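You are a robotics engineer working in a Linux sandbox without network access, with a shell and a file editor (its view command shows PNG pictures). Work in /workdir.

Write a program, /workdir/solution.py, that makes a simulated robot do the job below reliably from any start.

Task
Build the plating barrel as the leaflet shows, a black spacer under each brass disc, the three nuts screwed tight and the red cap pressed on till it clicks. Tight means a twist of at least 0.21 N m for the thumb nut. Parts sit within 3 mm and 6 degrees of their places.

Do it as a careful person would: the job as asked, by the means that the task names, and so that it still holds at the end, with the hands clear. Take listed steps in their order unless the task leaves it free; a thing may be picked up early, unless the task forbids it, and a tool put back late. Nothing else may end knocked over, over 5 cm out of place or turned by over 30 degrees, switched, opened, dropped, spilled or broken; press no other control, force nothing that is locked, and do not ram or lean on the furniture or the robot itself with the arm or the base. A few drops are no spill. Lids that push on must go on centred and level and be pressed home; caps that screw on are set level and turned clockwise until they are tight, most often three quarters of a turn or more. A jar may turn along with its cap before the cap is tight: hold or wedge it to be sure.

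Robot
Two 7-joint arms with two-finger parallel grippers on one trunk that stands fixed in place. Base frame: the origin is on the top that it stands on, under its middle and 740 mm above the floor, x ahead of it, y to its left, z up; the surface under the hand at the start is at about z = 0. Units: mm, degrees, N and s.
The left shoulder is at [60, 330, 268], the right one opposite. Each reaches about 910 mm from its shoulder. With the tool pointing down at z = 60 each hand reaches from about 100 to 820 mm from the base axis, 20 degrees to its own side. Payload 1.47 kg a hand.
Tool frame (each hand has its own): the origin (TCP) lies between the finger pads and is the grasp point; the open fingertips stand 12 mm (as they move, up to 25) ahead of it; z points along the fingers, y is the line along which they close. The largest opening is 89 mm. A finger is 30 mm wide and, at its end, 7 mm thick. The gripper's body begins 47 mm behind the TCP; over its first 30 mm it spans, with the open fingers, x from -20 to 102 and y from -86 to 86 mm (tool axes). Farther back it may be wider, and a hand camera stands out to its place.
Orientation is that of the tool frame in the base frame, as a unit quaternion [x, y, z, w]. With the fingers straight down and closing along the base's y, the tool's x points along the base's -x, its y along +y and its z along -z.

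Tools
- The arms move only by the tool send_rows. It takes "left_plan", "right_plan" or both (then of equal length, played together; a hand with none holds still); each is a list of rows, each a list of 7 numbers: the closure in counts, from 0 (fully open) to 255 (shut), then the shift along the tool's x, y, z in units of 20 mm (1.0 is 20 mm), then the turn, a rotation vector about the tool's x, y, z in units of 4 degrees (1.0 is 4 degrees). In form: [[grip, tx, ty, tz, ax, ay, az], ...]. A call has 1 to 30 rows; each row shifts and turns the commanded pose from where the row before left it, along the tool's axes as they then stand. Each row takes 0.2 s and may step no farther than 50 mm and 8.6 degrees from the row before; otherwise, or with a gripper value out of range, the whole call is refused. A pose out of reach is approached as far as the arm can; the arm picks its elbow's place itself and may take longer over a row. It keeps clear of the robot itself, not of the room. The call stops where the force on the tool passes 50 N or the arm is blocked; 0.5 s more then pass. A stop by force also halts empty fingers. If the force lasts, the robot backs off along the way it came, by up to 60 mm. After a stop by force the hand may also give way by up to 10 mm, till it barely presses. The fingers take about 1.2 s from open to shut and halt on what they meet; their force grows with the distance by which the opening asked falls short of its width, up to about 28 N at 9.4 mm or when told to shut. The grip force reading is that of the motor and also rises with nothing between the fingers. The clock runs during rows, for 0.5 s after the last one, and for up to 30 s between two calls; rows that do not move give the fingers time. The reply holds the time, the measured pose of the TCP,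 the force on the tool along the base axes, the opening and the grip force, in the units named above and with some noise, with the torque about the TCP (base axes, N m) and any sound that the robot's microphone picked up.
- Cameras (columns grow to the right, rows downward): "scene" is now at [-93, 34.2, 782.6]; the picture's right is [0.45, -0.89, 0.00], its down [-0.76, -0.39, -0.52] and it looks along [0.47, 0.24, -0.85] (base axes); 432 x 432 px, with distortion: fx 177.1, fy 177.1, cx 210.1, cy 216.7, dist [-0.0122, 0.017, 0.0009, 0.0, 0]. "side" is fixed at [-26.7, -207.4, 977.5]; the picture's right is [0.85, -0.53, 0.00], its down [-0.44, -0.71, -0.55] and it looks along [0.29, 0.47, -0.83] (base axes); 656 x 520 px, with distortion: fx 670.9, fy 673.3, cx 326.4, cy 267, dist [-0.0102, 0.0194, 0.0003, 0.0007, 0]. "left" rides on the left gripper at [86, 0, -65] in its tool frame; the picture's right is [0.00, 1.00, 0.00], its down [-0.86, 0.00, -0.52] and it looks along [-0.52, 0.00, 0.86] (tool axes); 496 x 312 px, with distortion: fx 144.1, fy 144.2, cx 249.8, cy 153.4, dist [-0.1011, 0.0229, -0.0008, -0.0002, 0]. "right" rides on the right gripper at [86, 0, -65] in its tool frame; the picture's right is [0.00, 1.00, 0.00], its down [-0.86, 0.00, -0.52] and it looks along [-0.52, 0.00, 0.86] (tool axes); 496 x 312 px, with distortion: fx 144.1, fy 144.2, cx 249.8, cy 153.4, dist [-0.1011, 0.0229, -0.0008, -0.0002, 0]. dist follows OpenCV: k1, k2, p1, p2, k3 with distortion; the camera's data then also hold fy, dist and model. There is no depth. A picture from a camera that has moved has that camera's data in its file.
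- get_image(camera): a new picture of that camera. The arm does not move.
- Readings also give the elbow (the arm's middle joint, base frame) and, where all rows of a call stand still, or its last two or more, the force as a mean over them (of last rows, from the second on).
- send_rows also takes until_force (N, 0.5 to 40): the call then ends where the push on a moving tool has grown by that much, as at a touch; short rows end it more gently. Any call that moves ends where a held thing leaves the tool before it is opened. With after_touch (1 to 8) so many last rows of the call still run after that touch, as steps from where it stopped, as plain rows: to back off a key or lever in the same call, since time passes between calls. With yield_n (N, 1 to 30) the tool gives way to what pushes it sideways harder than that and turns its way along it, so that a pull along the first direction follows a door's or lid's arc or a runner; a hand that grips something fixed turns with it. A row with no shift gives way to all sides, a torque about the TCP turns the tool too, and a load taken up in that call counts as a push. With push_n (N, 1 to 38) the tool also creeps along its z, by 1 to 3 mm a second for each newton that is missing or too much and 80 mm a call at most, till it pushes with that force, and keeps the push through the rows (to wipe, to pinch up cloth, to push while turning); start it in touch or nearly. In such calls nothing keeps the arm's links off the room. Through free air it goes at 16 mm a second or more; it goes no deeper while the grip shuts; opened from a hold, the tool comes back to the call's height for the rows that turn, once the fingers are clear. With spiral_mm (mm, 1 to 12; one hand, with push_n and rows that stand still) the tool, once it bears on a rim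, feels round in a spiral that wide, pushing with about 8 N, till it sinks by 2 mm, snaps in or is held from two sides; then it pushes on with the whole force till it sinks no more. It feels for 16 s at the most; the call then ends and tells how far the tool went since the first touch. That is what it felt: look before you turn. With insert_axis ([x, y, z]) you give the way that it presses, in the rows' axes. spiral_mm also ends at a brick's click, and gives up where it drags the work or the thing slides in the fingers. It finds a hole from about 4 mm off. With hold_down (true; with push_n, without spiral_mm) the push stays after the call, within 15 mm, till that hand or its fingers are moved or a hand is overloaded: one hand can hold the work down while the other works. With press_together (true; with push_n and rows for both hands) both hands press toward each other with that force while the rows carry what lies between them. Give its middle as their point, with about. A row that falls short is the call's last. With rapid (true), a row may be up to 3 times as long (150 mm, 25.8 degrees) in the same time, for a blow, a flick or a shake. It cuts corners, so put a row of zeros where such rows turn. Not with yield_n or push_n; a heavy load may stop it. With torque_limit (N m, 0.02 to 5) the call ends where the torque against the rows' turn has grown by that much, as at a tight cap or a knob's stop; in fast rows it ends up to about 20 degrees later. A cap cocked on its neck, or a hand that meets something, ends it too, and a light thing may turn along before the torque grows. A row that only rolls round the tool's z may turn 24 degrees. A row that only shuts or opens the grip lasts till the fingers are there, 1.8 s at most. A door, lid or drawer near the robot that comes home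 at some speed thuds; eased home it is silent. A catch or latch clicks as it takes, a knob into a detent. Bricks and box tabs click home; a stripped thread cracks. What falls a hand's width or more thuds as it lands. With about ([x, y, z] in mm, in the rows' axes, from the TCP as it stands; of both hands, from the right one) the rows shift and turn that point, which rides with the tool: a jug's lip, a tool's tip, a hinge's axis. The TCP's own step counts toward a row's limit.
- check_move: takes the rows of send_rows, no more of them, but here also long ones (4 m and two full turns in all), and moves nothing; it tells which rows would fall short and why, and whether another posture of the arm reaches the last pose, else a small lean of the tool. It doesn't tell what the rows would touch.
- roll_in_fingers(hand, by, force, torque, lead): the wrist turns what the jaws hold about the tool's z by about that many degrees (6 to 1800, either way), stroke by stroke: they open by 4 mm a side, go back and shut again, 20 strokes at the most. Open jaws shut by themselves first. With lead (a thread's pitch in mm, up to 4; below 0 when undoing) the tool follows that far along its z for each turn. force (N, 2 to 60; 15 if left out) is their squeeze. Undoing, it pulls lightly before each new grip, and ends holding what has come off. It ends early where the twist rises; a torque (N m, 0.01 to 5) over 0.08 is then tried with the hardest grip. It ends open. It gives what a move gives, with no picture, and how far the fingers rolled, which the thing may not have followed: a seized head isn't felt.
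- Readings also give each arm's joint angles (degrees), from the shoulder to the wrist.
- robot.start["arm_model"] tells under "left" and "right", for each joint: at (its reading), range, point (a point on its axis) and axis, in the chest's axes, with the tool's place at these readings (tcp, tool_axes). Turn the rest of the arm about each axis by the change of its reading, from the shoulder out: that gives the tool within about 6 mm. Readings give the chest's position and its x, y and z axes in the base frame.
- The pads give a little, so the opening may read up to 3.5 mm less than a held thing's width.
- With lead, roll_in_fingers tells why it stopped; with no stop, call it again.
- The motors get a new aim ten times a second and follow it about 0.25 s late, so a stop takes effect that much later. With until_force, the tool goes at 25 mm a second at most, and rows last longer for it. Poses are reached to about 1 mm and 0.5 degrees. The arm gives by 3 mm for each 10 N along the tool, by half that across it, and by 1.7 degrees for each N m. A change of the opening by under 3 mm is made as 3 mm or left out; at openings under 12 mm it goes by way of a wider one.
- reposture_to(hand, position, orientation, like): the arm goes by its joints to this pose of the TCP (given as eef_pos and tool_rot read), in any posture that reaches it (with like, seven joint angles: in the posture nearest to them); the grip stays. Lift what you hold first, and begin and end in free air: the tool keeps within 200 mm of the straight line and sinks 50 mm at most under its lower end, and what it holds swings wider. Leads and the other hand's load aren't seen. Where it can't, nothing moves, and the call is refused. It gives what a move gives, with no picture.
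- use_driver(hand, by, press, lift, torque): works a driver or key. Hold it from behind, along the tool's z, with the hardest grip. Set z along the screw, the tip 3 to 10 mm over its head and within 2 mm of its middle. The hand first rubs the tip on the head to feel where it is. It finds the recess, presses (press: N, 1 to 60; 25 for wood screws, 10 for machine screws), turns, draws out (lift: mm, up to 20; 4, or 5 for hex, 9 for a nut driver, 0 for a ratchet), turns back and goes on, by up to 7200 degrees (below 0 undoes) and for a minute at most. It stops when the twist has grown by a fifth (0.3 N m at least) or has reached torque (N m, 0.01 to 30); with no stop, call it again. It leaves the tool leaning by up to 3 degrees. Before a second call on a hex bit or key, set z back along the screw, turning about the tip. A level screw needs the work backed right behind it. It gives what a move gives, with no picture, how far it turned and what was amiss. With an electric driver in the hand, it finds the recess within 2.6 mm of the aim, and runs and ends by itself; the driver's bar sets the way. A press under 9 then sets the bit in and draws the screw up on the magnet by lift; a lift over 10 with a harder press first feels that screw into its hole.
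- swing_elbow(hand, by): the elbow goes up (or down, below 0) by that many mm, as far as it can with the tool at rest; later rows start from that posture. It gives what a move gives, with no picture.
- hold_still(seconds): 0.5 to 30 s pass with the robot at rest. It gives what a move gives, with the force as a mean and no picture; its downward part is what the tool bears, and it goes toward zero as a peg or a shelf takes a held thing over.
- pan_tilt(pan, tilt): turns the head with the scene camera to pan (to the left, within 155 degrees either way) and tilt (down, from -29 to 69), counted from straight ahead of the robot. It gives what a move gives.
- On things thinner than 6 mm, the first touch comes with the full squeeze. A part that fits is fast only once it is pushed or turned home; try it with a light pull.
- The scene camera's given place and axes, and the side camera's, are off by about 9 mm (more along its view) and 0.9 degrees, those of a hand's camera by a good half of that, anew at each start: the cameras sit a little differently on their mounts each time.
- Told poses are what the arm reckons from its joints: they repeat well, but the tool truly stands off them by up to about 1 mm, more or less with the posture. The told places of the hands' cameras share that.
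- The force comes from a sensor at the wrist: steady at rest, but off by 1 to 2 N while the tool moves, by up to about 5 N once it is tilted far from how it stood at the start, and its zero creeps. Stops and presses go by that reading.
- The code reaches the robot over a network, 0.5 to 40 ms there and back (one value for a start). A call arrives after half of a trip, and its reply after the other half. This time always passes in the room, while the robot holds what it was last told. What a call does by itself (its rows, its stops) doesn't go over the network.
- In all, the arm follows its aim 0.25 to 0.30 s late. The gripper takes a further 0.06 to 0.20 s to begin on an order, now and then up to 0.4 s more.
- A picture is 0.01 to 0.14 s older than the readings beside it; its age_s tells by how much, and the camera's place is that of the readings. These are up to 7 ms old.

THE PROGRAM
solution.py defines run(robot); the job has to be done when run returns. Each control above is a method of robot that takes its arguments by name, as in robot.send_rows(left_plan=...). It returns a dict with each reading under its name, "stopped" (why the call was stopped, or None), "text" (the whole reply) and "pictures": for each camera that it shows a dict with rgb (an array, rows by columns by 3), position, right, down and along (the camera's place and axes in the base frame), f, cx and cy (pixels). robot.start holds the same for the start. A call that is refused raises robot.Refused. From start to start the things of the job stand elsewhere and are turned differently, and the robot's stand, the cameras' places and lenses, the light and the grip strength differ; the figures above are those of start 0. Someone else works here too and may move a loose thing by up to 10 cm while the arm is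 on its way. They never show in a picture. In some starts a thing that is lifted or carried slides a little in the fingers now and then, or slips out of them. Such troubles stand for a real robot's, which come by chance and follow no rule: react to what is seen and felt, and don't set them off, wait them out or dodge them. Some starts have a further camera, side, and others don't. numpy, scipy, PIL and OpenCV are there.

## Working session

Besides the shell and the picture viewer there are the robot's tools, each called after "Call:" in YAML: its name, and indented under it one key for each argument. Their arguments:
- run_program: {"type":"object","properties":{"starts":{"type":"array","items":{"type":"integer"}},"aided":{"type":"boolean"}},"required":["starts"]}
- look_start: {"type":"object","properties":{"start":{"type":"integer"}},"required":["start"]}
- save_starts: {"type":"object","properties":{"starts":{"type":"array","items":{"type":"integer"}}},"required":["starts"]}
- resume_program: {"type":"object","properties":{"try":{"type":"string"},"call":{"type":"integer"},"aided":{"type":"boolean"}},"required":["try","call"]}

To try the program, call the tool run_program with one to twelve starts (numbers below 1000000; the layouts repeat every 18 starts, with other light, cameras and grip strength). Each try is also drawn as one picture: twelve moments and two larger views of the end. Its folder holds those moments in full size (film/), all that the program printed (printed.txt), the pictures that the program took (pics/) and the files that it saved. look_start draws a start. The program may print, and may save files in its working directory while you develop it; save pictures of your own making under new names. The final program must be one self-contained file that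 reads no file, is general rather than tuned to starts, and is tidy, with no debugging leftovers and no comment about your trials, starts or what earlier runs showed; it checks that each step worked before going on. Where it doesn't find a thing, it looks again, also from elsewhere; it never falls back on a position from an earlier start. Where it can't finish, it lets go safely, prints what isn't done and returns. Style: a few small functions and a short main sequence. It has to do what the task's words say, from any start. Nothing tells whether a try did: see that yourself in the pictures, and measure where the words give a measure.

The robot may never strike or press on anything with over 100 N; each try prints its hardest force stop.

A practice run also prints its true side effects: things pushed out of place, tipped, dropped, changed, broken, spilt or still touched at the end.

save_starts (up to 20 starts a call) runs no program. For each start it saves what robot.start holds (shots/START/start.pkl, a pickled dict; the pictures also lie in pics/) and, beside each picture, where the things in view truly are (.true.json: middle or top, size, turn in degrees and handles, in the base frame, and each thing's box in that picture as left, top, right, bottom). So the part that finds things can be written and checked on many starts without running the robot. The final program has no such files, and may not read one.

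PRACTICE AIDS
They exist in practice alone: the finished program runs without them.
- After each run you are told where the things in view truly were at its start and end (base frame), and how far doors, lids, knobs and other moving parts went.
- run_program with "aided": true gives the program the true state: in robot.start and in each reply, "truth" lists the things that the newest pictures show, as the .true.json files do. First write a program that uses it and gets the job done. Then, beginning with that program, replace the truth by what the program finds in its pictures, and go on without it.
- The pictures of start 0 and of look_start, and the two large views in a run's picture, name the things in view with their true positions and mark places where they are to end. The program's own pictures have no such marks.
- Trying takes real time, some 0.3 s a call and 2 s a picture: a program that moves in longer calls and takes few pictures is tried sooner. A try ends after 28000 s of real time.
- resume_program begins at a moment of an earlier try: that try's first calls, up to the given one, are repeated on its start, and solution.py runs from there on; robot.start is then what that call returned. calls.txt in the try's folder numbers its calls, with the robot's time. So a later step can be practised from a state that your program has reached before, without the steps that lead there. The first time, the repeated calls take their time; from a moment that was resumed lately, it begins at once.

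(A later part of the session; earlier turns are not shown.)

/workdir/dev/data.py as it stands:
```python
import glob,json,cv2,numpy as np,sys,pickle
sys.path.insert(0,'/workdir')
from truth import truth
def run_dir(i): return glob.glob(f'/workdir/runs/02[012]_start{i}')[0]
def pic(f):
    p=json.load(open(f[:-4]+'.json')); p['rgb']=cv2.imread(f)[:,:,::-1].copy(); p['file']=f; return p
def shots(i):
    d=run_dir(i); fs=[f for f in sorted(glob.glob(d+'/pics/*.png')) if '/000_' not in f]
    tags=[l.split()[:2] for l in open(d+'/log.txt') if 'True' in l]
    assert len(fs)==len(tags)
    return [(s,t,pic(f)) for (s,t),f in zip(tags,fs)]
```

```bash
cd /workdir && cat dev/hooks.py dev/build.py dev/lib.py dev/mock.py dev/t19.py; ls runs
```

```text
# executed after src in the same namespace: logging for development runs
import time,pickle,traceback,functools
np.set_printoptions(suppress=True,precision=1,linewidth=200)
DEV=dict(t=0,n=0,truth=None,pics=[])
def log(*a):
    with open('log.txt','a') as f: print(f"{DEV['t']:6.1f} #{DEV['n']}",*a,file=f)
class Spy:
    def __init__(s,robot): s.r=robot; s.start=robot.start; s.Refused=robot.Refused
    def __getattr__(s,name):
        f=getattr(s.r,name)
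        def g(**k):
            DEV['n']+=1
            try: rep=f(**k)
            except s.Refused as e:
                log('  refused',name,str(e)[:150]); raise
            DEV['t']=rep.get('time',DEV['t'])
            if rep.get('truth') is not None and name=='get_image': DEV['truth']=rep['truth']
            if name=='check_move':
                if 'fall short' in rep['text']: log('  short',rep['text'][:160].replace('\n',' '))
            elif name!='get_image':
                h=k.get('hand') or ('left' if 'left_plan' in k else 'right')
                with open('moves.txt','a') as o: print(f"{DEV['t']:6.1f} #{DEV['n']}",name[:4],h[0],np.array(rep[h+'_eef_pos']),'F',np.array(rep[h+'_contact_force']),'T',rep[h+'_torque'],'op',rep[h+'_opening'],{a:b for a,b in k.items() if a in('until_force','push_n','torque_limit')} or '',(rep.get('stopped') or '')[:100],rep.get('heard') or '',file=o)
                if rep.get('stopped') or rep.get('heard'): log('  !',h[0],np.array(rep[h+'_eef_pos']),'F',np.array(rep[h+'_contact_force']),'T',rep[h+'_torque'],'op',rep[h+'_opening'],(rep.get('stopped') or '')[:90],rep.get('heard') or '')
            return rep
        return g
def true_near(name,pose):
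    T=DEV['truth']
    if not T: return None
    T=T['things'] if isinstance(T,dict) else T
    c=[t for t in T if name in t['name']]
    if not c: return None
    t=min(c,key=lambda t:np.linalg.norm(np.array(t['centre'])-pose[:3]))
    return np.array([*t['centre'][:2],t['foot_top_z'][0],t['yaw'],t['tilt']],float)
_look=Arm.look
def look(self):
    p=_look(self); hold=DEV.get('hold'); tag=[f.name for f in traceback.extract_stack()[-3:-1]]
    rec=dict(n=DEV['n'],side=self.side,pos=self.pos,rot=self.rot,opening=float(self.opening),mount=self.mount,tag=tag,truth=DEV['truth'],
      things=[(t.name,t.pose.copy()) for t in DEV['bench'].things] if 'bench' in DEV else [],hold=None)
    if hold is not None and self.grip==255:
        rec['hold']=(hold.thing.name,hold.pose(),hold.lean); t=true_near(hold.thing.name,hold.pose())
        if t is not None: log('  inhand',hold.thing.name,'true-est(tool)',(t[:3]-hold.pose()[:3])@self.rot,'tilt',t[4],'op',self.opening)
    DEV['pics'].append(rec); pickle.dump(DEV['pics'],open('pics.pkl','wb')); p.n=len(DEV['pics'])
    return p
Arm.look=look
def after(owner,name,fn):
    f=owner[name] if isinstance(owner,dict) else getattr(owner,name)
    @functools.wraps(f)
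    def g(*a,**k):
        r=f(*a,**k); fn(r,*a,**k); return r
    if isinstance(owner,dict): owner[name]=g
    else: setattr(owner,name,g)
G_=globals()
after(Hold,'__init__',lambda r,s,*a:(DEV.update(hold=s),log('  held',s.thing.name,s.width)))
after(Bench,'__init__',lambda r,s,*a:DEV.update(bench=s))
after(Bench,'survey',lambda r,s:log('survey',*[f"{t.name}{t.pose.astype(int)}" for t in s.things[3:] if t.name!='panel'],[a.mount for a in s.arms]))
after(G_,'hover',lambda r,*a:log('hover',r.thing.name,r.arm.side[0],r.thing.pose[:3].astype(int),f"h={wrap(r.heading):.0f} lean={r.lean} cost={r.cost:.1f}"))
after(G_,'search',lambda r,*a,**k:DEV.update(score=r[1]))
after(G_,'fit',lambda r,*a,**k:DEV.update(support=r[1],fit=r[0]))
_locate=locate
def locate(thing,pictures,*a,**k):
    old=thing.pose.copy(); r=_locate(thing,pictures,*a,**k); t=true_near(thing.name,DEV['fit'])
    log('  locate',thing.name,f"pic{pictures[0].n}",r,'moved',(DEV['fit']-old)[[0,1,3]],f"score {DEV['score']:.2f} support {DEV['support']:.2f}",'' if t is None else f"err {wrap(DEV['fit']-t[:4],60)[[0,1,3]]}")
    return r
after(G_,'rod_top',lambda r,b,p:log('  rodtop',f"pic{p.n}",(DEV['fit']-b.wheel.pose)[:2]@p.arm.rot[:2,:2],f"score {DEV['score']:.2f} support {DEV['support']:.2f}"))
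_run=run
def run(robot):
    try: _run(Spy(robot))
    except Exception: log(traceback.format_exc()); print(traceback.format_exc()[-600:])
    log('end cpu',time.process_time())
import glob,sys
src='\n\n'.join(open(f).read() for f in sorted(glob.glob('/workdir/src/*.py')))
if 'dev' in sys.argv: src+='\n\n'+open('/workdir/dev/hooks.py').read()
for f in sys.argv[1:]:
    if f.endswith('.py'): src+='\n\n'+open(f).read()
open('/workdir/solution.py','w').write(src)
import sys,glob,types,time,pickle
sys.path.insert(0,'/workdir/dev')
for _f in sorted(glob.glob('/workdir/src/*.py')): exec(compile(open(_f).read(),_f,'exec'))
from data import *
np.set_printoptions(suppress=True,precision=2,linewidth=170)
def wheel_truth(i):
    t=[t for t in truth(i) if 'wheel' in t['name']][0]; return np.array([*t['centre'][:2],0,t['yaw']],float)
def load(i,mounts=None):
    A={s:types.SimpleNamespace(side=s,mount=np.zeros(6) if mounts is None else mounts[i,s]) for s in('left','right')}
    return A,[(s,t,Picture(A[s],p)) for s,t,p in shots(i)]
def draw(p,shape,pose,box=None,sc=5,gain=1.0):
    im=np.clip(p.colours*120*gain,0,255).astype(np.uint8)[:,:,::-1]
    px,n=outline(p,shape,pose)
    c=px.mean(0); h=box or int(abs(px-c).max()+8); x0,y0=int(c[0]-h),int(c[1]-h)
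    im=cv2.copyMakeBorder(im,200,200,200,200,0)[y0+200:y0+200+2*h,x0+200:x0+200+2*h]
    im=cv2.resize(im,None,fx=sc,fy=sc,interpolation=cv2.INTER_CUBIC)
    for q in px: cv2.circle(im,(int((q[0]-x0+.5)*sc),int((q[1]-y0+.5)*sc)),1,(0,0,255),-1)
    return im
def sheet(ims,cols,out='/workdir/view/a.png'):
    h=max(i.shape[0] for i in ims); w=max(i.shape[1] for i in ims)
    ims=[cv2.copyMakeBorder(i,0,h-i.shape[0],0,w-i.shape[1],0) for i in ims]
    while len(ims)%cols: ims.append(ims[0]*0)
    cv2.imwrite(out,np.vstack([np.hstack(ims[i:i+cols]) for i in range(0,len(ims),cols)]))
def recs(run):
    """records of a dev run, each with .pic"""
    d=f'/workdir/runs/{run}'; R=pickle.load(open(d+'/pics.pkl','rb'))
    fs=[f for f in sorted(glob.glob(d+'/pics/*.png')) if '/000_' not in f][-len(R):]
    out=[]
    for k,(r,f) in enumerate(zip(R,fs),1):
        o=types.SimpleNamespace(**r); o.k=k; o.file=f; o.run=run; out.append(o)
    return out
def P_(r): 
    p=Picture(r,pic(r.file)); return p
def tru(r,name,pose):
    T=r.truth; T=T['things'] if isinstance(T,dict) else T
    c=[t for t in T if name in t['name']]
    if not c: return None
    t=min(c,key=lambda t:np.linalg.norm(np.array(t['centre'][:2])-pose[:2])+abs(t['foot_top_z'][0]-pose[2]))
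    return np.array([*t['centre'][:2],t['foot_top_z'][0],t['yaw'],t['tilt']],float)
def crop(r,box=(170,90,330,240),sc=3,over=(),gain=1.3):
    p=P_(r); x0,y0,x1,y1=box
    im=np.clip(p.colours*120*gain,0,255).astype(np.uint8)[y0:y1,x0:x1,::-1]; im=cv2.resize(im,None,fx=sc,fy=sc,interpolation=cv2.INTER_CUBIC)
    for shape,pose in over:
        for q in outline(p,shape,pose)[0]: cv2.circle(im,(int((q[0]-x0+.5)*sc),int((q[1]-y0+.5)*sc)),1,(0,0,255),-1)
    cv2.putText(im,f"{r.run[-3:]} {r.k}",(4,14),0,0.5,(0,255,255),1); return im
import pickle,numpy as np,sys
sys.path.insert(0,'/workdir')
from scipy.spatial.transform import Rotation
from truth import truth
class Mock:
    class Refused(Exception): pass
    def __init__(s,i):
        s.start=pickle.load(open(f'/workdir/shots/{i}/start.pkl','rb')); s.start['truth']=truth(i); s.state=dict(s.start); s.log=[]
    def reposture_to(s,hand,position,orientation,like):
        s.log.append((hand,np.array(s.state[hand+'_joint angles']),np.array(like)))
        s.state.update({hand+'_eef_pos':position,hand+'_tool_rot':orientation,hand+'_joint angles':like,'stopped':None}); return dict(s.state)
    def get_image(s,camera): return dict(s.state)
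    def send_rows(s,**k):
        for h in ('left','right'):
            for r in k.get(h+'_plan',[]):
                R=Rotation.from_quat(s.state[h+'_tool_rot']); s.state[h+'_eef_pos']=np.array(s.state[h+'_eef_pos'])+R.apply(np.array(r[1:4])*20)
                s.state[h+'_tool_rot']=(R*Rotation.from_rotvec(np.array(r[4:])*4,degrees=True)).as_quat()
        return dict(s.state)
from lib import *
from mock import Mock
SC=pickle.load(open('scenes.pkl','rb'))
for i in range(18):
    b=Bench(Mock(i)); b.things=[Thing(*x) for x in SC[i]]; b.wheel=b.named('wheel')[0]; t=time.time(); o=[]
    f=lambda P:''.join(f"{s[0]}{min([p.cost for p in P if p.arm.side==s],default=99):.0f}" for s in('left','right') if any(p.arm.side==s for p in P)) or 'NONE'
    def both(th):
        P=plans(b,th,b.arms)
        if P: return f(P)
        P=plans(b,th,b.arms,(20,-20,35,-35)); return 'LEAN'+f(P)+(f"@{P[0].lean}" if P else '')
    o.append('rod '+both(b.named('rod')[0])); b.things.remove(b.named('rod')[0])
    o.append('C '+f(plans(b,Thing('disc',b.wheel.at(0,0,78)),b.arms)))
    for n in('spacer','disc','panel','plate','nut','bush','cap'):
        o.append(n[:3]+' '+' '.join(both(th) for th in b.named(n)))
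        if n=='panel': o.append('S '+' '.join(f(plans(b,Thing('panel',b.wheel.at(*52*unit(a)[:2],16,a+90)),b.arms)) for a in SLOTS))
        b.things=[x for x in b.things if x.name!=n]
    print(i,*o,sep='|')
print(time.time()-t)
002_start0
003_start0
004_start0
005_start14
006_start10
007_start13
008_start0
009_start0
010_start0
011_start0
012_start0
013_start0
014_start0
015_start0
016_start0
017_start0
018_start0
018_start12
019_start0
019_start1
019_start12
019_start15
020_start0
021_start1
021_start2
021_start3
021_start4
021_start5
021_start6
021_start7
021_start8
021_start9
022_start10
022_start11
022_start12
022_start13
022_start14
022_start15
022_start16
022_start17
023_start13
023_start5
023_start9
```

```bash
cd /workdir && ls view | head -80; cat dev/data.py; cat truth.py | head -40; cat runs/023_start5/log.txt | cut -c1-220 | head -90; ls runs/023_start5 runs/023_start5/film
```

```text
a.png
b.png
hand0.png
hand1.png
hand2.png
leaf0.png
scenes.png
side0.png
side1.png
side2.png
side3.png
side4.png
import glob,json,cv2,numpy as np,sys,pickle
sys.path.insert(0,'/workdir')
from truth import truth
def run_dir(i): return glob.glob(f'/workdir/runs/02[012]_start{i}')[0]
def pic(f):
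    p=json.load(open(f[:-4]+'.json')); p['rgb']=cv2.imread(f)[:,:,::-1].copy(); p['file']=f; return p
def shots(i):
    d=run_dir(i); fs=[f for f in sorted(glob.glob(d+'/pics/*.png')) if '/000_' not in f]
    tags=[l.split()[:2] for l in open(d+'/log.txt') if 'True' in l]
    assert len(fs)==len(tags)
    return [(s,t,pic(f)) for (s,t),f in zip(tags,fs)]
import json,glob
def truth(i):
    out={}
    for f in glob.glob(f'/workdir/shots/{i}/pics/*.true.json'):
        for t in json.load(open(f))['things']:
            out[(t['name'],tuple(t['centre']))]=t
    return sorted(out.values(),key=lambda t:t['name'])
if __name__=='__main__':
    for i in range(18):
        T=truth(i)
        s=f'{i}: '
        last=None
        for t in T:
            if t['name']!=last: s+='\n   '+t['name'][-8:]+' '
            last=t['name']
            s+=f"{[int(x) for x in t['centre']]}"+(f"y{t['yaw']:.0f}" if t['name'] in('barrel gear wheel','end plate','contact rod','punched panel') else '')+' '
        print(s.replace('\n   ',' |').replace(', ',','))
  68.1 #48 survey wheel[259 143   0 103] tray[ 308 -126    0  273] rack[280 328   0  90] plate[330 493   0  96] leaflet[508 208   0  -5] leaflet[ 438 -564    0    0] rod[365 -38   8 273] cap[ 371 -150   17  273] nut[ 464
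  96.9 #51 hover rod l [365 -38   8] h=-57 lean=0 cost=0.1
  98.3 #53   locate rod pic21 True moved [ 1.2 -4.8  0. ] score 0.55 support 0.87 err [ 0.7 -1.7  1. ]
 102.9 #56   held rod 10.0
 104.4 #58   inhand rod true-est(tool) [-1.9  0.8  0.1] tilt 0.0 op 10.0
 107.5 #61 hover rod l [259 143  15] h=-46 lean=0 cost=0.1
 108.2 #63   inhand rod true-est(tool) [-1.7  0.4  0.4] tilt 0.0 op 10.0
 108.2 #63   locate wheel pic23 True moved [ 0.1 -0.1 -0.2] score 0.54 support 0.58 err [ 0.2 -0.4 -0.3]
 110.3 #66   inhand rod true-est(tool) [-1.6 -0.   0.9] tilt 0.0 op 10.0
 110.3 #66   locate wheel pic24 True moved [-0.2 -0.   0.4] score 0.38 support 0.44 err [ 0.  -0.4  0.1]
 122.3 #76 hover spacer l [ 246 -158   18] h=-75 lean=0 cost=0.1
 124.3 #78   locate spacer pic25 True moved [ 0.7 -1.1  0. ] score 0.61 support 0.93 err [-0.3  0.9 28. ]
 128.8 #81   held spacer 17.6
 130.4 #83   inhand spacer true-est(tool) [0.9 0.9 0.3] tilt 0.0 op 17.6
 133.9 #86 hover spacer l [259 143  78] h=-46 lean=0 cost=0.0
 135.1 #88   inhand spacer true-est(tool) [ 0.6  0.2 -0.6] tilt 0.0 op 17.6
 135.1 #88   locate wheel pic27 True moved [ 0.3  0.1 -0.2] score 0.51 support 0.52 err [ 0.3 -0.3 -0.1]
 135.1 #88   rodtop pic27 [0.4 0.7] score 0.55 support 0.96
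 150.7 #100 hover disc l [144  -4   0] h=-75 lean=0 cost=0.0
 153.4 #102   locate disc pic29 True moved [-0.1 -2.4  0. ] score 0.54 support 0.65 err [-0.1  0.6 28. ]
 158.7 #105   held disc 36.0
 160.3 #107   inhand disc true-est(tool) [ 0.7 -0.2  0.4] tilt 0.0 op 36.0
 163.3 #110 hover disc l [259 143  78] h=-46 lean=0 cost=0.1
 164.5 #112   inhand disc true-est(tool) [ 0.4 -0.2  0.4] tilt 0.0 op 35.2
 164.5 #112   locate wheel pic31 True moved [-0.1  0.   0.1] score 0.49 support 0.53 err [ 0.2 -0.3 -0. ]
 164.5 #112   rodtop pic31 [1. 0.] score 0.52 support 0.93
 180.4 #124 hover spacer l [ 244 -102   18] h=-60 lean=0 cost=0.1
 183.2 #126   locate spacer pic33 True moved [ 0.3 -1.3  0. ] score 0.64 support 0.86 err [ 0.3  0.7 28. ]
 187.8 #129   held spacer 18.0
 189.5 #131   inhand spacer true-est(tool) [ 0.1 -0.1 -0. ] tilt 0.0 op 18.0
 192.9 #134 hover spacer l [259 143  78] h=-46 lean=0 cost=0.0
 194.1 #136   inhand spacer true-est(tool) [-0.1 -0.1  0.6] tilt 0.0 op 18.0
 194.1 #136   locate wheel pic35 True moved [ 0.1 -0.2 -0. ] score 0.49 support 0.52 err [ 0.3 -0.5 -0. ]
 194.1 #136   rodtop pic35 [0.9 0.9] score 0.50 support 0.85
 209.1 #148 hover disc l [404 228   0] h=-15 lean=0 cost=0.0
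 211.1 #150   locate disc pic37 True moved [1.5 1.4 0. ] score 0.63 support 0.65 err [-0.5  0.4 23. ]
 215.6 #153   held disc 36.0
 217.2 #155   inhand disc true-est(tool) [ 0.7 -0.2 -0.2] tilt 0.0 op 36.0
 220.3 #158 hover disc l [259 143  78] h=-46 lean=0 cost=0.0
 221.4 #160   inhand disc true-est(tool) [0.7 0.1 0.4] tilt 0.0 op 35.5
 221.4 #160   locate wheel pic39 True moved [ 0.3  0.1 -0.1] score 0.50 support 0.51 err [ 0.6 -0.4 -0.1]
 221.4 #160   rodtop pic39 [0.5 0.7] score 0.53 support 0.87
 237.4 #172 hover spacer l [436 -52   0] h=0 lean=0 cost=0.8
 239.5 #174   locate spacer pic41 True moved [ 0.7 -0.1  0. ] score 0.85 support 0.91 err [ -0.3  -0.1 -21. ]
 244.8 #177   held spacer 18.0
 246.8 #179   inhand spacer true-est(tool) [ 0.1  0.5 -0.1] tilt 0.0 op 18.0
 250.2 #182 hover spacer l [259 143  78] h=-46 lean=0 cost=0.1
 251.3 #184   inhand spacer true-est(tool) [0.7 0.6 0.2] tilt 0.0 op 18.0
 251.3 #184   locate wheel pic43 True moved [-0.4  0.2  0.1] score 0.48 support 0.55 err [ 0.3 -0.2  0. ]
 251.3 #184   rodtop pic43 [1.  0.7] score 0.56 support 0.89
 267.4 #196 hover disc l [ 308 -156   18] h=-75 lean=0 cost=0.3
 270.1 #198   locate disc pic45 True moved [ 0.9 -1.   0. ] score 0.50 support 0.70 err [-0.1 -0.  28. ]
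 275.7 #201   held disc 35.2
 277.2 #203   inhand disc true-est(tool) [-0.4  0.3 -0. ] tilt 0.0 op 35.2
 280.9 #206 hover disc l [259 143  94] h=-46 lean=0 cost=0.0
 282.1 #208   inhand disc true-est(tool) [-0.8 -0.4  0.1] tilt 0.0 op 35.2
 282.1 #208   locate wheel pic47 True moved [ 0.3  0.1 -0.1] score 0.51 support 0.54 err [ 0.5 -0.1 -0. ]
 282.1 #208   rodtop pic47 [0.5 0.4] score 0.54 support 0.83
 297.6 #220 hover panel l [229 328   8] h=-90 lean=0 cost=3.9
 299.2 #222   locate panel pic49 True moved [  0.6 -16.4  -1.7] score 0.78 support 0.90 err [ -0.4 -18.4  -1.7]
 304.9 #225   held panel 4.8
 306.5 #227   inhand panel true-est(tool) [-18.9  34.4  40.7] tilt 0.0 op 4.8
 311.1 #230 hover panel l [223 181  16] h=44 lean=0 cost=1.4
 312.1 #232   inhand panel true-est(tool) [-18.   -0.1   3.1] tilt 2.0 op 4.8
 312.1 #232   locate wheel pic51 True moved [-0.5 -0.2 -0.2] score 0.56 support 0.56 err [ 0.  -0.3 -0.2]
 314.7 #234   ! l [223.7 181.3 210.7] F [-0.7  0.   0.8] T [-0.03, -0.03, -0.03] op 4.8 stopped in row 4 (left hand): the force on the tool changed by as much as was asked; the c 
 317.5 #237   ! l [224.2 182.3 210.6] F [-0.7  0.   0.6] T [-0.03, -0.03, -0.02] op 4.8 stopped in row 4 (left hand): the force on the tool changed by as much as was asked; the c 
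 320.6 #240   ! l [222.5 180.5 210.4] F [-0.4  0.4  1. ] T [-0.1, 0.0, 0.0] op 4.8 stopped in row 4 (left hand): the force on the tool changed by as much as was asked; the c 
 323.6 #243   ! l [224.1 180.6 210.3] F [-0.3  0.1  0.7] T [-0.04, 0.01, -0.01] op 4.8 stopped in row 5 (left hand): the force on the tool changed by as much as was asked; the c 
 326.3 #246   ! l [222.7 182.3 210.5] F [-0.2  0.8  0.7] T [-0.1, -0.03, -0.02] op 4.8 stopped in row 3 (left hand): the force on the tool changed by as much as was asked; the c 
 329.0 #249   ! l [225.1 183.6 210.6] F [-0.4  0.3  0.8] T [-0.06, -0.01, -0.02] op 4.8 stopped in row 3 (left hand): the force on the tool changed by as much as was asked; the c 
 331.9 #252   ! l [221.7 179.5 210.4] F [-0.2  0.3  0.3] T [-0.06, 0.02, 0.0] op 4.8 stopped in row 4 (left hand): the force on the tool changed by as much as was asked; the c 
 334.8 #255   ! l [225.2 181.2 210.3] F [-0.4  0.5  0.4] T [-0.08, -0.02, -0.01] op 4.8 stopped in row 4 (left hand): the force on the tool changed by as much as was asked; the c 
 337.7 #258   ! l [221.7 181.  210.3] F [-0.4  0.5  0.8] T [-0.09, -0.01, -0.01] op 4.8 stopped in row 4 (left hand): the force on the tool changed by as much as was asked; the c 
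 340.6 #261   ! l [223.3 183.6 210.7] F [-0.4  0.2  0.7] T [-0.04, 0.01, -0.02] op 4.8 stopped in row 4 (left hand): the force on the tool changed by as much as was asked; the c 
 343.5 #264   ! l [223.6 178.9 210.4] F [-0.5  0.5  0.9] T [-0.09, -0.01, -0.03] op 4.8 stopped in row 4 (left hand): the force on the tool changed by as much as was asked; the c 
 346.5 #267   ! l [225.1 179.6 210.5] F [-0.3 -0.1  0.6] T [-0.05, 0.02, -0.02] op 4.8 stopped in row 5 (left hand): the force on the tool changed by as much as was asked; the c 
 349.4 #270   ! l [221.5 183.  210. ] F [-0.6  0.5  0.8] T [-0.08, -0.03, -0.01] op 4.8 stopped in row 4 (left hand): the force on the tool changed by as much as was asked; the c 
 350.2 #271 Traceback (most recent call last):
  File "solution.py", line 863, in run
    try: _run(Spy(robot))
         ~~~~^^^^^^^^^^^^
  File "solution.py", line 792, in run
    fit_panel(bench, angle, SLOTS[:count])
    ~~~~~~~~~^^^^^^^^^^^^^^^^^^^^^^^^^^^^^
  File "solution.py", line 768, in fit_panel
    seat(hold, enter(hold, sight(bench, hold, place, 255)[1], 107.5))
               ~~~~~^^^^^^^^^^^^^^^^^^^^^^^^^^^^^^^^^^^^^^^^^^^^^^^^
  File "solution.py", line 727, in enter
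    raise Trouble(f"the {hold.thing.name} will not go in")
runs/023_start5:
calls.txt
film
film.png
log.txt
moves.txt
pics
pics.pkl
printed.txt
solution.py

runs/023_start5/film:
00_0s.png
01_21s.png
02_41s.png
03_67s.png
04_106s.png
05_124s.png
06_151s.png
07_177s.png
08_209s.png
09_258s.png
10_304s.png
11_350s.png
```

View /workdir/start0/pics/000_side.png

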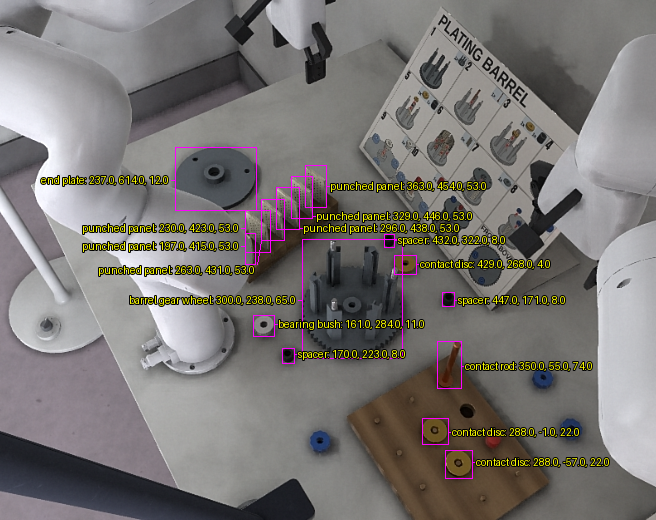

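View /workdir/view/leaf0.png

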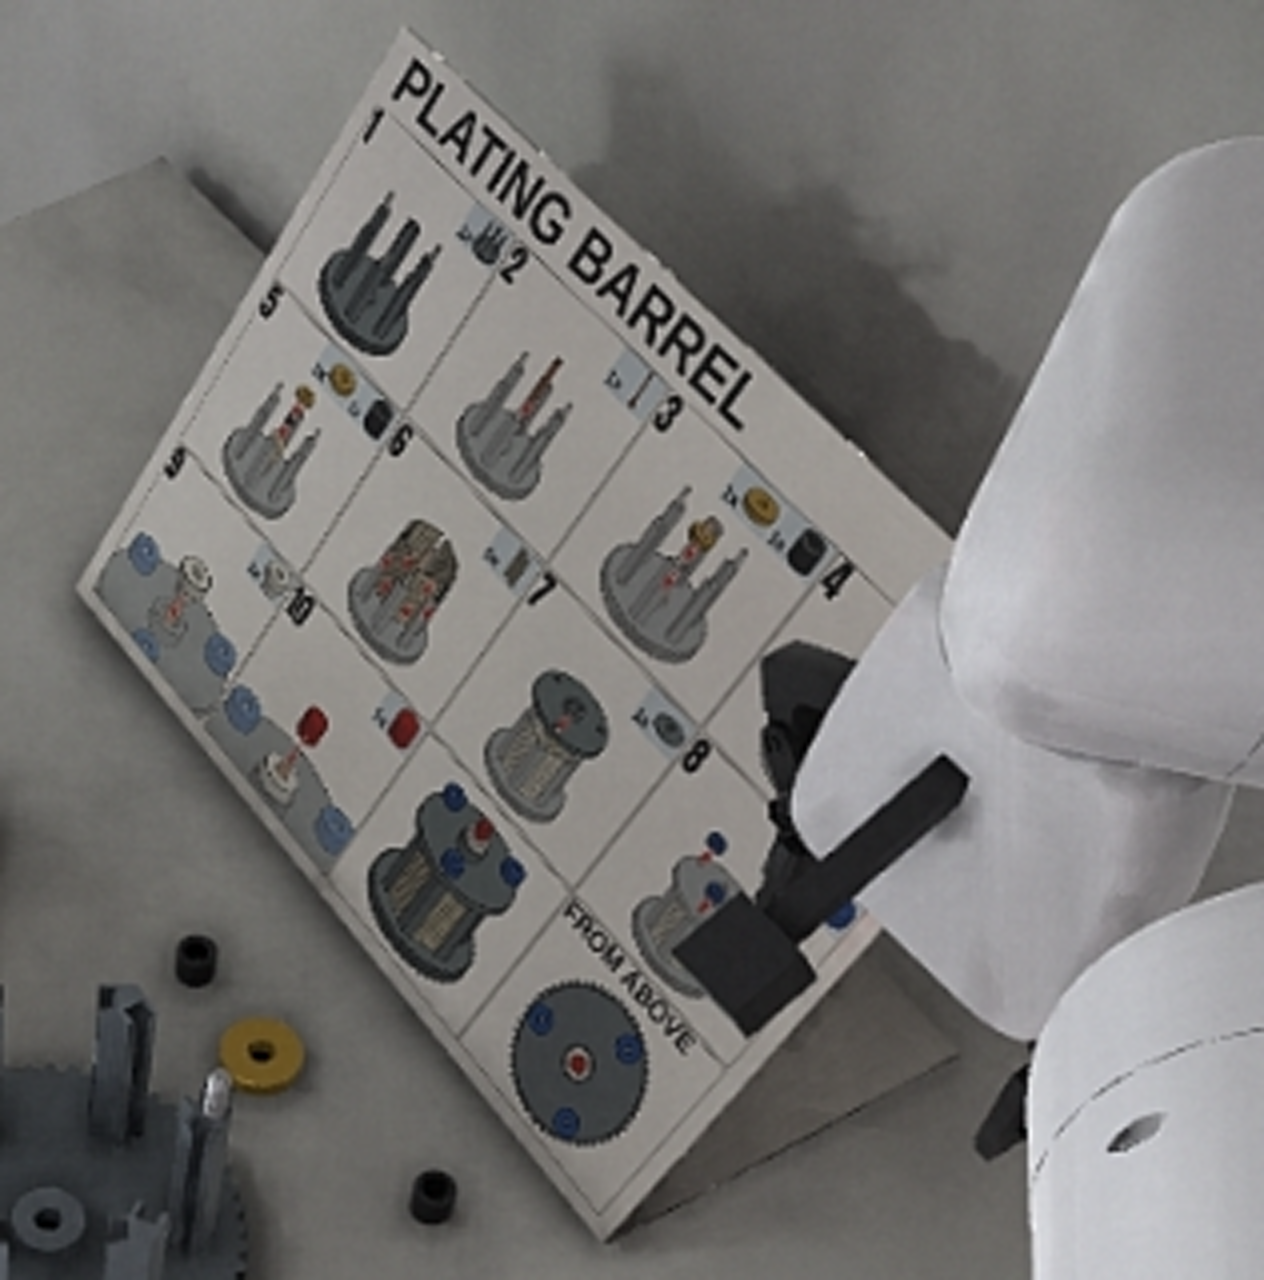

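```bash
cd /workdir && for r in 013 014 015 016 017; do echo == $r; wc -l runs/${r}_start0/solution.py; done; sed -n 1,200p runs/017_start0/solution.py | tail -60; cat runs/017_start0/printed.txt | cut -c1-200 | tail -40
```

```text
== 013
12 runs/013_start0/solution.py
== 014
24 runs/014_start0/solution.py
== 015
12 runs/015_start0/solution.py
== 016
16 runs/016_start0/solution.py
== 017
26 runs/017_start0/solution.py
import sys; sys.path.insert(0,'/workdir/dev')
from exp import *
def run(robot):
    L,R=hands(robot,0,(counts(50),0))
    W=P(300,238,0); B=P(161,284,0)
    L.jump(W+[0,0,240],-60); L.open(46)
    for h in (-25,-65,15,-90):
        for lean in (12,18,24,30):
            Q=leaned(h,lean)
            if leap(L,B+[0,0,200],Q): print(h,lean,L.joints,chk(L,B+[0,0,36],Q),chk(L,B+[0,0,27],Q)[-90:])
    Q=leaned(-65,24); leap(L,B+[0,0,200],Q); L.line(B+[0,0,100],R=Q); L.shot()
    g=B+[0,0,18]-14*Q[:,2]
    L.line(g,R=Q,step=10,until_force=8); L.say('at'); print(L.joints); L.shot(); side(robot); shut(L); L.say('shut'); L.shot()
    L.line(g+[0,0,160],R=Q); N=P(200,120,0); leap(L,g-B+N+[0,0,160],Q); L.line(g-B+N+[0,0,15],R=Q); L.line(g-B+N-[0,0,3],R=Q,step=4,until_force=4); L.say('put')
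    L.open(46); L.line(L.pos+[0,0,100],R=Q); L.jump(N+[0,0,130],0); L.shot()
    L.line(N+[0,0,36],0); shut(L); L.say('shut'); L.shot()
    L.line(N+[0,0,220],0); L.jump(W+[0,0,220],0); L.line(W+[0,0,195],0); L.shot()
    L.line(W+[0,0,165],0,step=3,until_force=6); L.say('thread'); L.shot()
    L.line(W+[0,0,130],0,step=3,until_force=6); L.say('down'); L.shot(); L.open(46); L.line(W+[0,0,220],0); L.shot()
    C=P(350,-57,0)
    L.open(34); L.jump(C+[0,0,200],90); L.line(C+[0,0,100],90); L.shot(); L.line(C+[0,0,50],90); shut(L); L.say('shut'); L.shot()
    L.line(C+[0,0,220],90); L.say('up'); L.shot(); L.jump(W+[0,0,220],0); L.line(W+[0,0,195],0); L.shot()
    L.line(W+[0,0,150],0,step=3,until_force=4); L.say('touch'); L.shot()
    for f in (6,10,14,18,22,26,30):
        L.still(4,push_n=f); L.say(f'push {f}')
    L.shot(); L.open(34); L.line(W+[0,0,220],0); L.shot(); side(robot)
-25 12 [ 24.1 -71.4   0.3 166.6   0.1  96.7  -0.9] left hand would fall short: row 17 (row 17: joint 2, 4 at its end (1 is at the shoulder); short by 8.0 mm and 0.0 degrees; another posture of the arm
-25 18 [ 24.1 -62.6   0.7 163.9   0.3  96.7  -0.7] every row is in reach every row is in reach
-25 24 [ 24.  -54.6   0.8 161.3   0.3  97.2  -0.7] every row is in reach every row is in reach
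-25 30 [ 19.5 -47.1   4.7 158.6   1.7  98.4  -3.6] every row is in reach every row is in reach
-65 12 [ 37.1 -74.5   0.1 167.7  -5.5  97.2 -28.2] left hand would fall short: row 10, 11, 12, 13, 14, 15, 16, 17 (row 10: the arm would meet the robot's body; short by 8.0 mm and 0.0 degrees; no clea
-65 18 [ 41.  -66.4  -0.1 165.4  -7.2  97.5 -24.1] left hand would fall short: row 10, 11, 12, 13, 14, 15, 16, 17 (row 10: the arm would meet the robot's body; short by 7.0 mm and 0.0 degrees; no clea
-65 24 [ 44.3 -58.5  -0.1 163.2  -8.5  97.9 -20.2] left hand would fall short: row 10, 11, 12, 13, 14, 15, 16, 17 (row 10: the arm would meet the robot's body; short by 6.0 mm and 0.0 degrees; no clea
-65 30 [ 44.3 -51.6   1.5 161.1  -8.6  98.6 -19.2] left hand would fall short: row 10, 11, 12, 13, 14, 15, 16, 17 (row 10: the arm would meet the robot's body; short by 5.0 mm and 0.0 degrees; no clea
15 12 [ 11.4 -74.1   0.2 167.6   5.7  97.1  26.5] left hand would fall short: row 10, 11, 12, 13, 14, 15, 16, 17 (row 10: the arm would meet the robot's body; short by 8.0 mm and 0.0 degrees; no clear
15 18 [  7.7 -66.1   0.1 165.3   7.2  97.4  22.7] left hand would fall short: row 10, 11, 12, 13, 14, 15, 16, 17 (row 10: the arm would meet the robot's body; short by 8.0 mm and 0.0 degrees; no clear
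15 24 [  5.1 -58.4   0.3 163.    8.4  98.   19.9] left hand would fall short: row 10, 11, 12, 13, 14, 15, 16, 17 (row 10: the arm would meet the robot's body; short by 7.0 mm and 0.0 degrees; no clear
15 30 [  3.  -50.7   0.2 160.7   9.2  98.8  17.4] left hand would fall short: row 10, 11, 12, 13, 14, 15, 16, 17 (row 10: the arm would meet the robot's body; short by 6.0 mm and 0.0 degrees; no clear
refused [161. 284. 200.] [ 44.6 -79.    0.  169.1  -8.6  98.3 -46. ] it found no way there; nothing moved
-90 18 [ 50.3 -72.3   0.7 167.6 -10.8  98.6 -40.1] left hand would fall short: row 3, 4, 5, 6, 7, 8, 9, 10, 11, 12, 13, 14, 15, 16, 17 (row 3: the arm would meet the robot's body; short by 5.0 mm and 
-90 24 [ 54.9 -65.6   1.  166.  -12.6  99.3 -34.7] left hand would fall short: row 4, 10, 11, 12, 13, 14, 15, 16, 17 (row 4: the arm would meet the robot's body; short by 6.0 mm and 0.0 degrees; no cl
-90 30 [ 55.3 -58.3   4.3 164.4 -12.5  99.3 -32.5] left hand would fall short: row 10, 11, 12, 13, 14, 15, 16, 17 (row 10: the arm would meet the robot's body; short by 10.0 mm and 0.0 degrees; no cle
at         t=69.8 [160.4 284.6 109.5] h=-64.9 F=[0.1 0.5 0.3] T=[-0.08, 0.0, 0.02] op=46.5 gf=0.0 st=None 
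[ 43.4 -52.7  -0.3 176.   -9.1  79.3 -18.2]
shut       t=71.4 [160.4 284.5 109.4] h=-64.9 F=[0.  0.5 0.4] T=[-0.1, -0.01, 0.02] op=0.0 gf=22.8 st=None 
put        t=76.7 [202.6 114.4  28.4] h=-65.1 F=[0.1 0.6 0.3] T=[-0.09, 0.0, 0.02] op=0.0 gf=22.5 st=None 
shut       t=84.1 [200.1 119.8  36.5] h=-0.1 F=[0. 0. 0.] T=[0.0, 0.0, 0.0] op=0.0 gf=16.3 st=None 
thread     t=90.6 [300.5 237.9 172.1] h=-0.1 F=[ 0.  -0.3  0.3] T=[0.03, -0.01, 0.0] op=0.0 gf=16.9 st=stopped in row 11 (left hand): the force on the tool changed by as much as was asked; the command
down       t=91.8 [300.9 237.4 172.1] h=-0.1 F=[-0.2 -0.1  0.6] T=[0.01, -0.01, 0.0] op=0.0 gf=16.5 st=stopped in row 3 (left hand): the force on the tool changed by as much as was asked; the commande
shut       t=102.6 [349.3 -57.3  49.8] h=89.8 F=[-0.1 -0.1  0. ] T=[0.01, -0.01, 0.01] op=18.8 gf=28.1 st=None 
up         t=103.9 [349.8 -56.4 219.6] h=90.3 F=[0.  0.  0.2] T=[0.0, 0.0, 0.0] op=18.8 gf=27.9 st=None 
touch      t=110.1 [299.8 237.8 174.3] h=-0.3 F=[-0.3 -0.1 -1.3] T=[0.01, 0.02, 0.0] op=18.8 gf=28.2 st=stopped in row 9 (left hand): the force on the tool changed by as much as was asked; the command
push 6     t=111.5 [301.  237.3 171.4] h=-0.3 F=[-0.7  0.4  5.6] T=[0.06, 0.02, 0.0] op=18.8 gf=28.2 st=None 
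push 10    t=112.8 [302.2 237.  171.7] h=-0.3 F=[-1.4  0.7 10.6] T=[0.09, 0.04, 0.01] op=18.8 gf=27.5 st=None 
push 14    t=114.2 [302.2 237.  171.7] h=-0.3 F=[-1.6  0.9 14.5] T=[0.11, 0.08, 0.02] op=18.8 gf=27.8 st=None 
push 18    t=115.5 [303.1 236.7 171.6] h=-0.3 F=[-1.4  1.  17.6] T=[0.11, 0.03, 0.01] op=18.8 gf=28.2 st=None 
push 22    t=116.8 [303.8 236.1 171.4] h=-0.3 F=[-1.2  0.9 20.9] T=[0.13, 0.0, 0.01] op=18.8 gf=27.2 st=None 
push 26    t=118.2 [305.1 235.9 171.7] h=-0.3 F=[-2.   1.5 26.4] T=[0.16, 0.07, 0.01] op=18.8 gf=28.1 st=None 
push 30    t=119.5 [305.7 236.  171.3] h=-0.3 F=[-1.8  1.  29.5] T=[0.1, 0.09, 0.01] op=18.8 gf=27.5 st=None 
```

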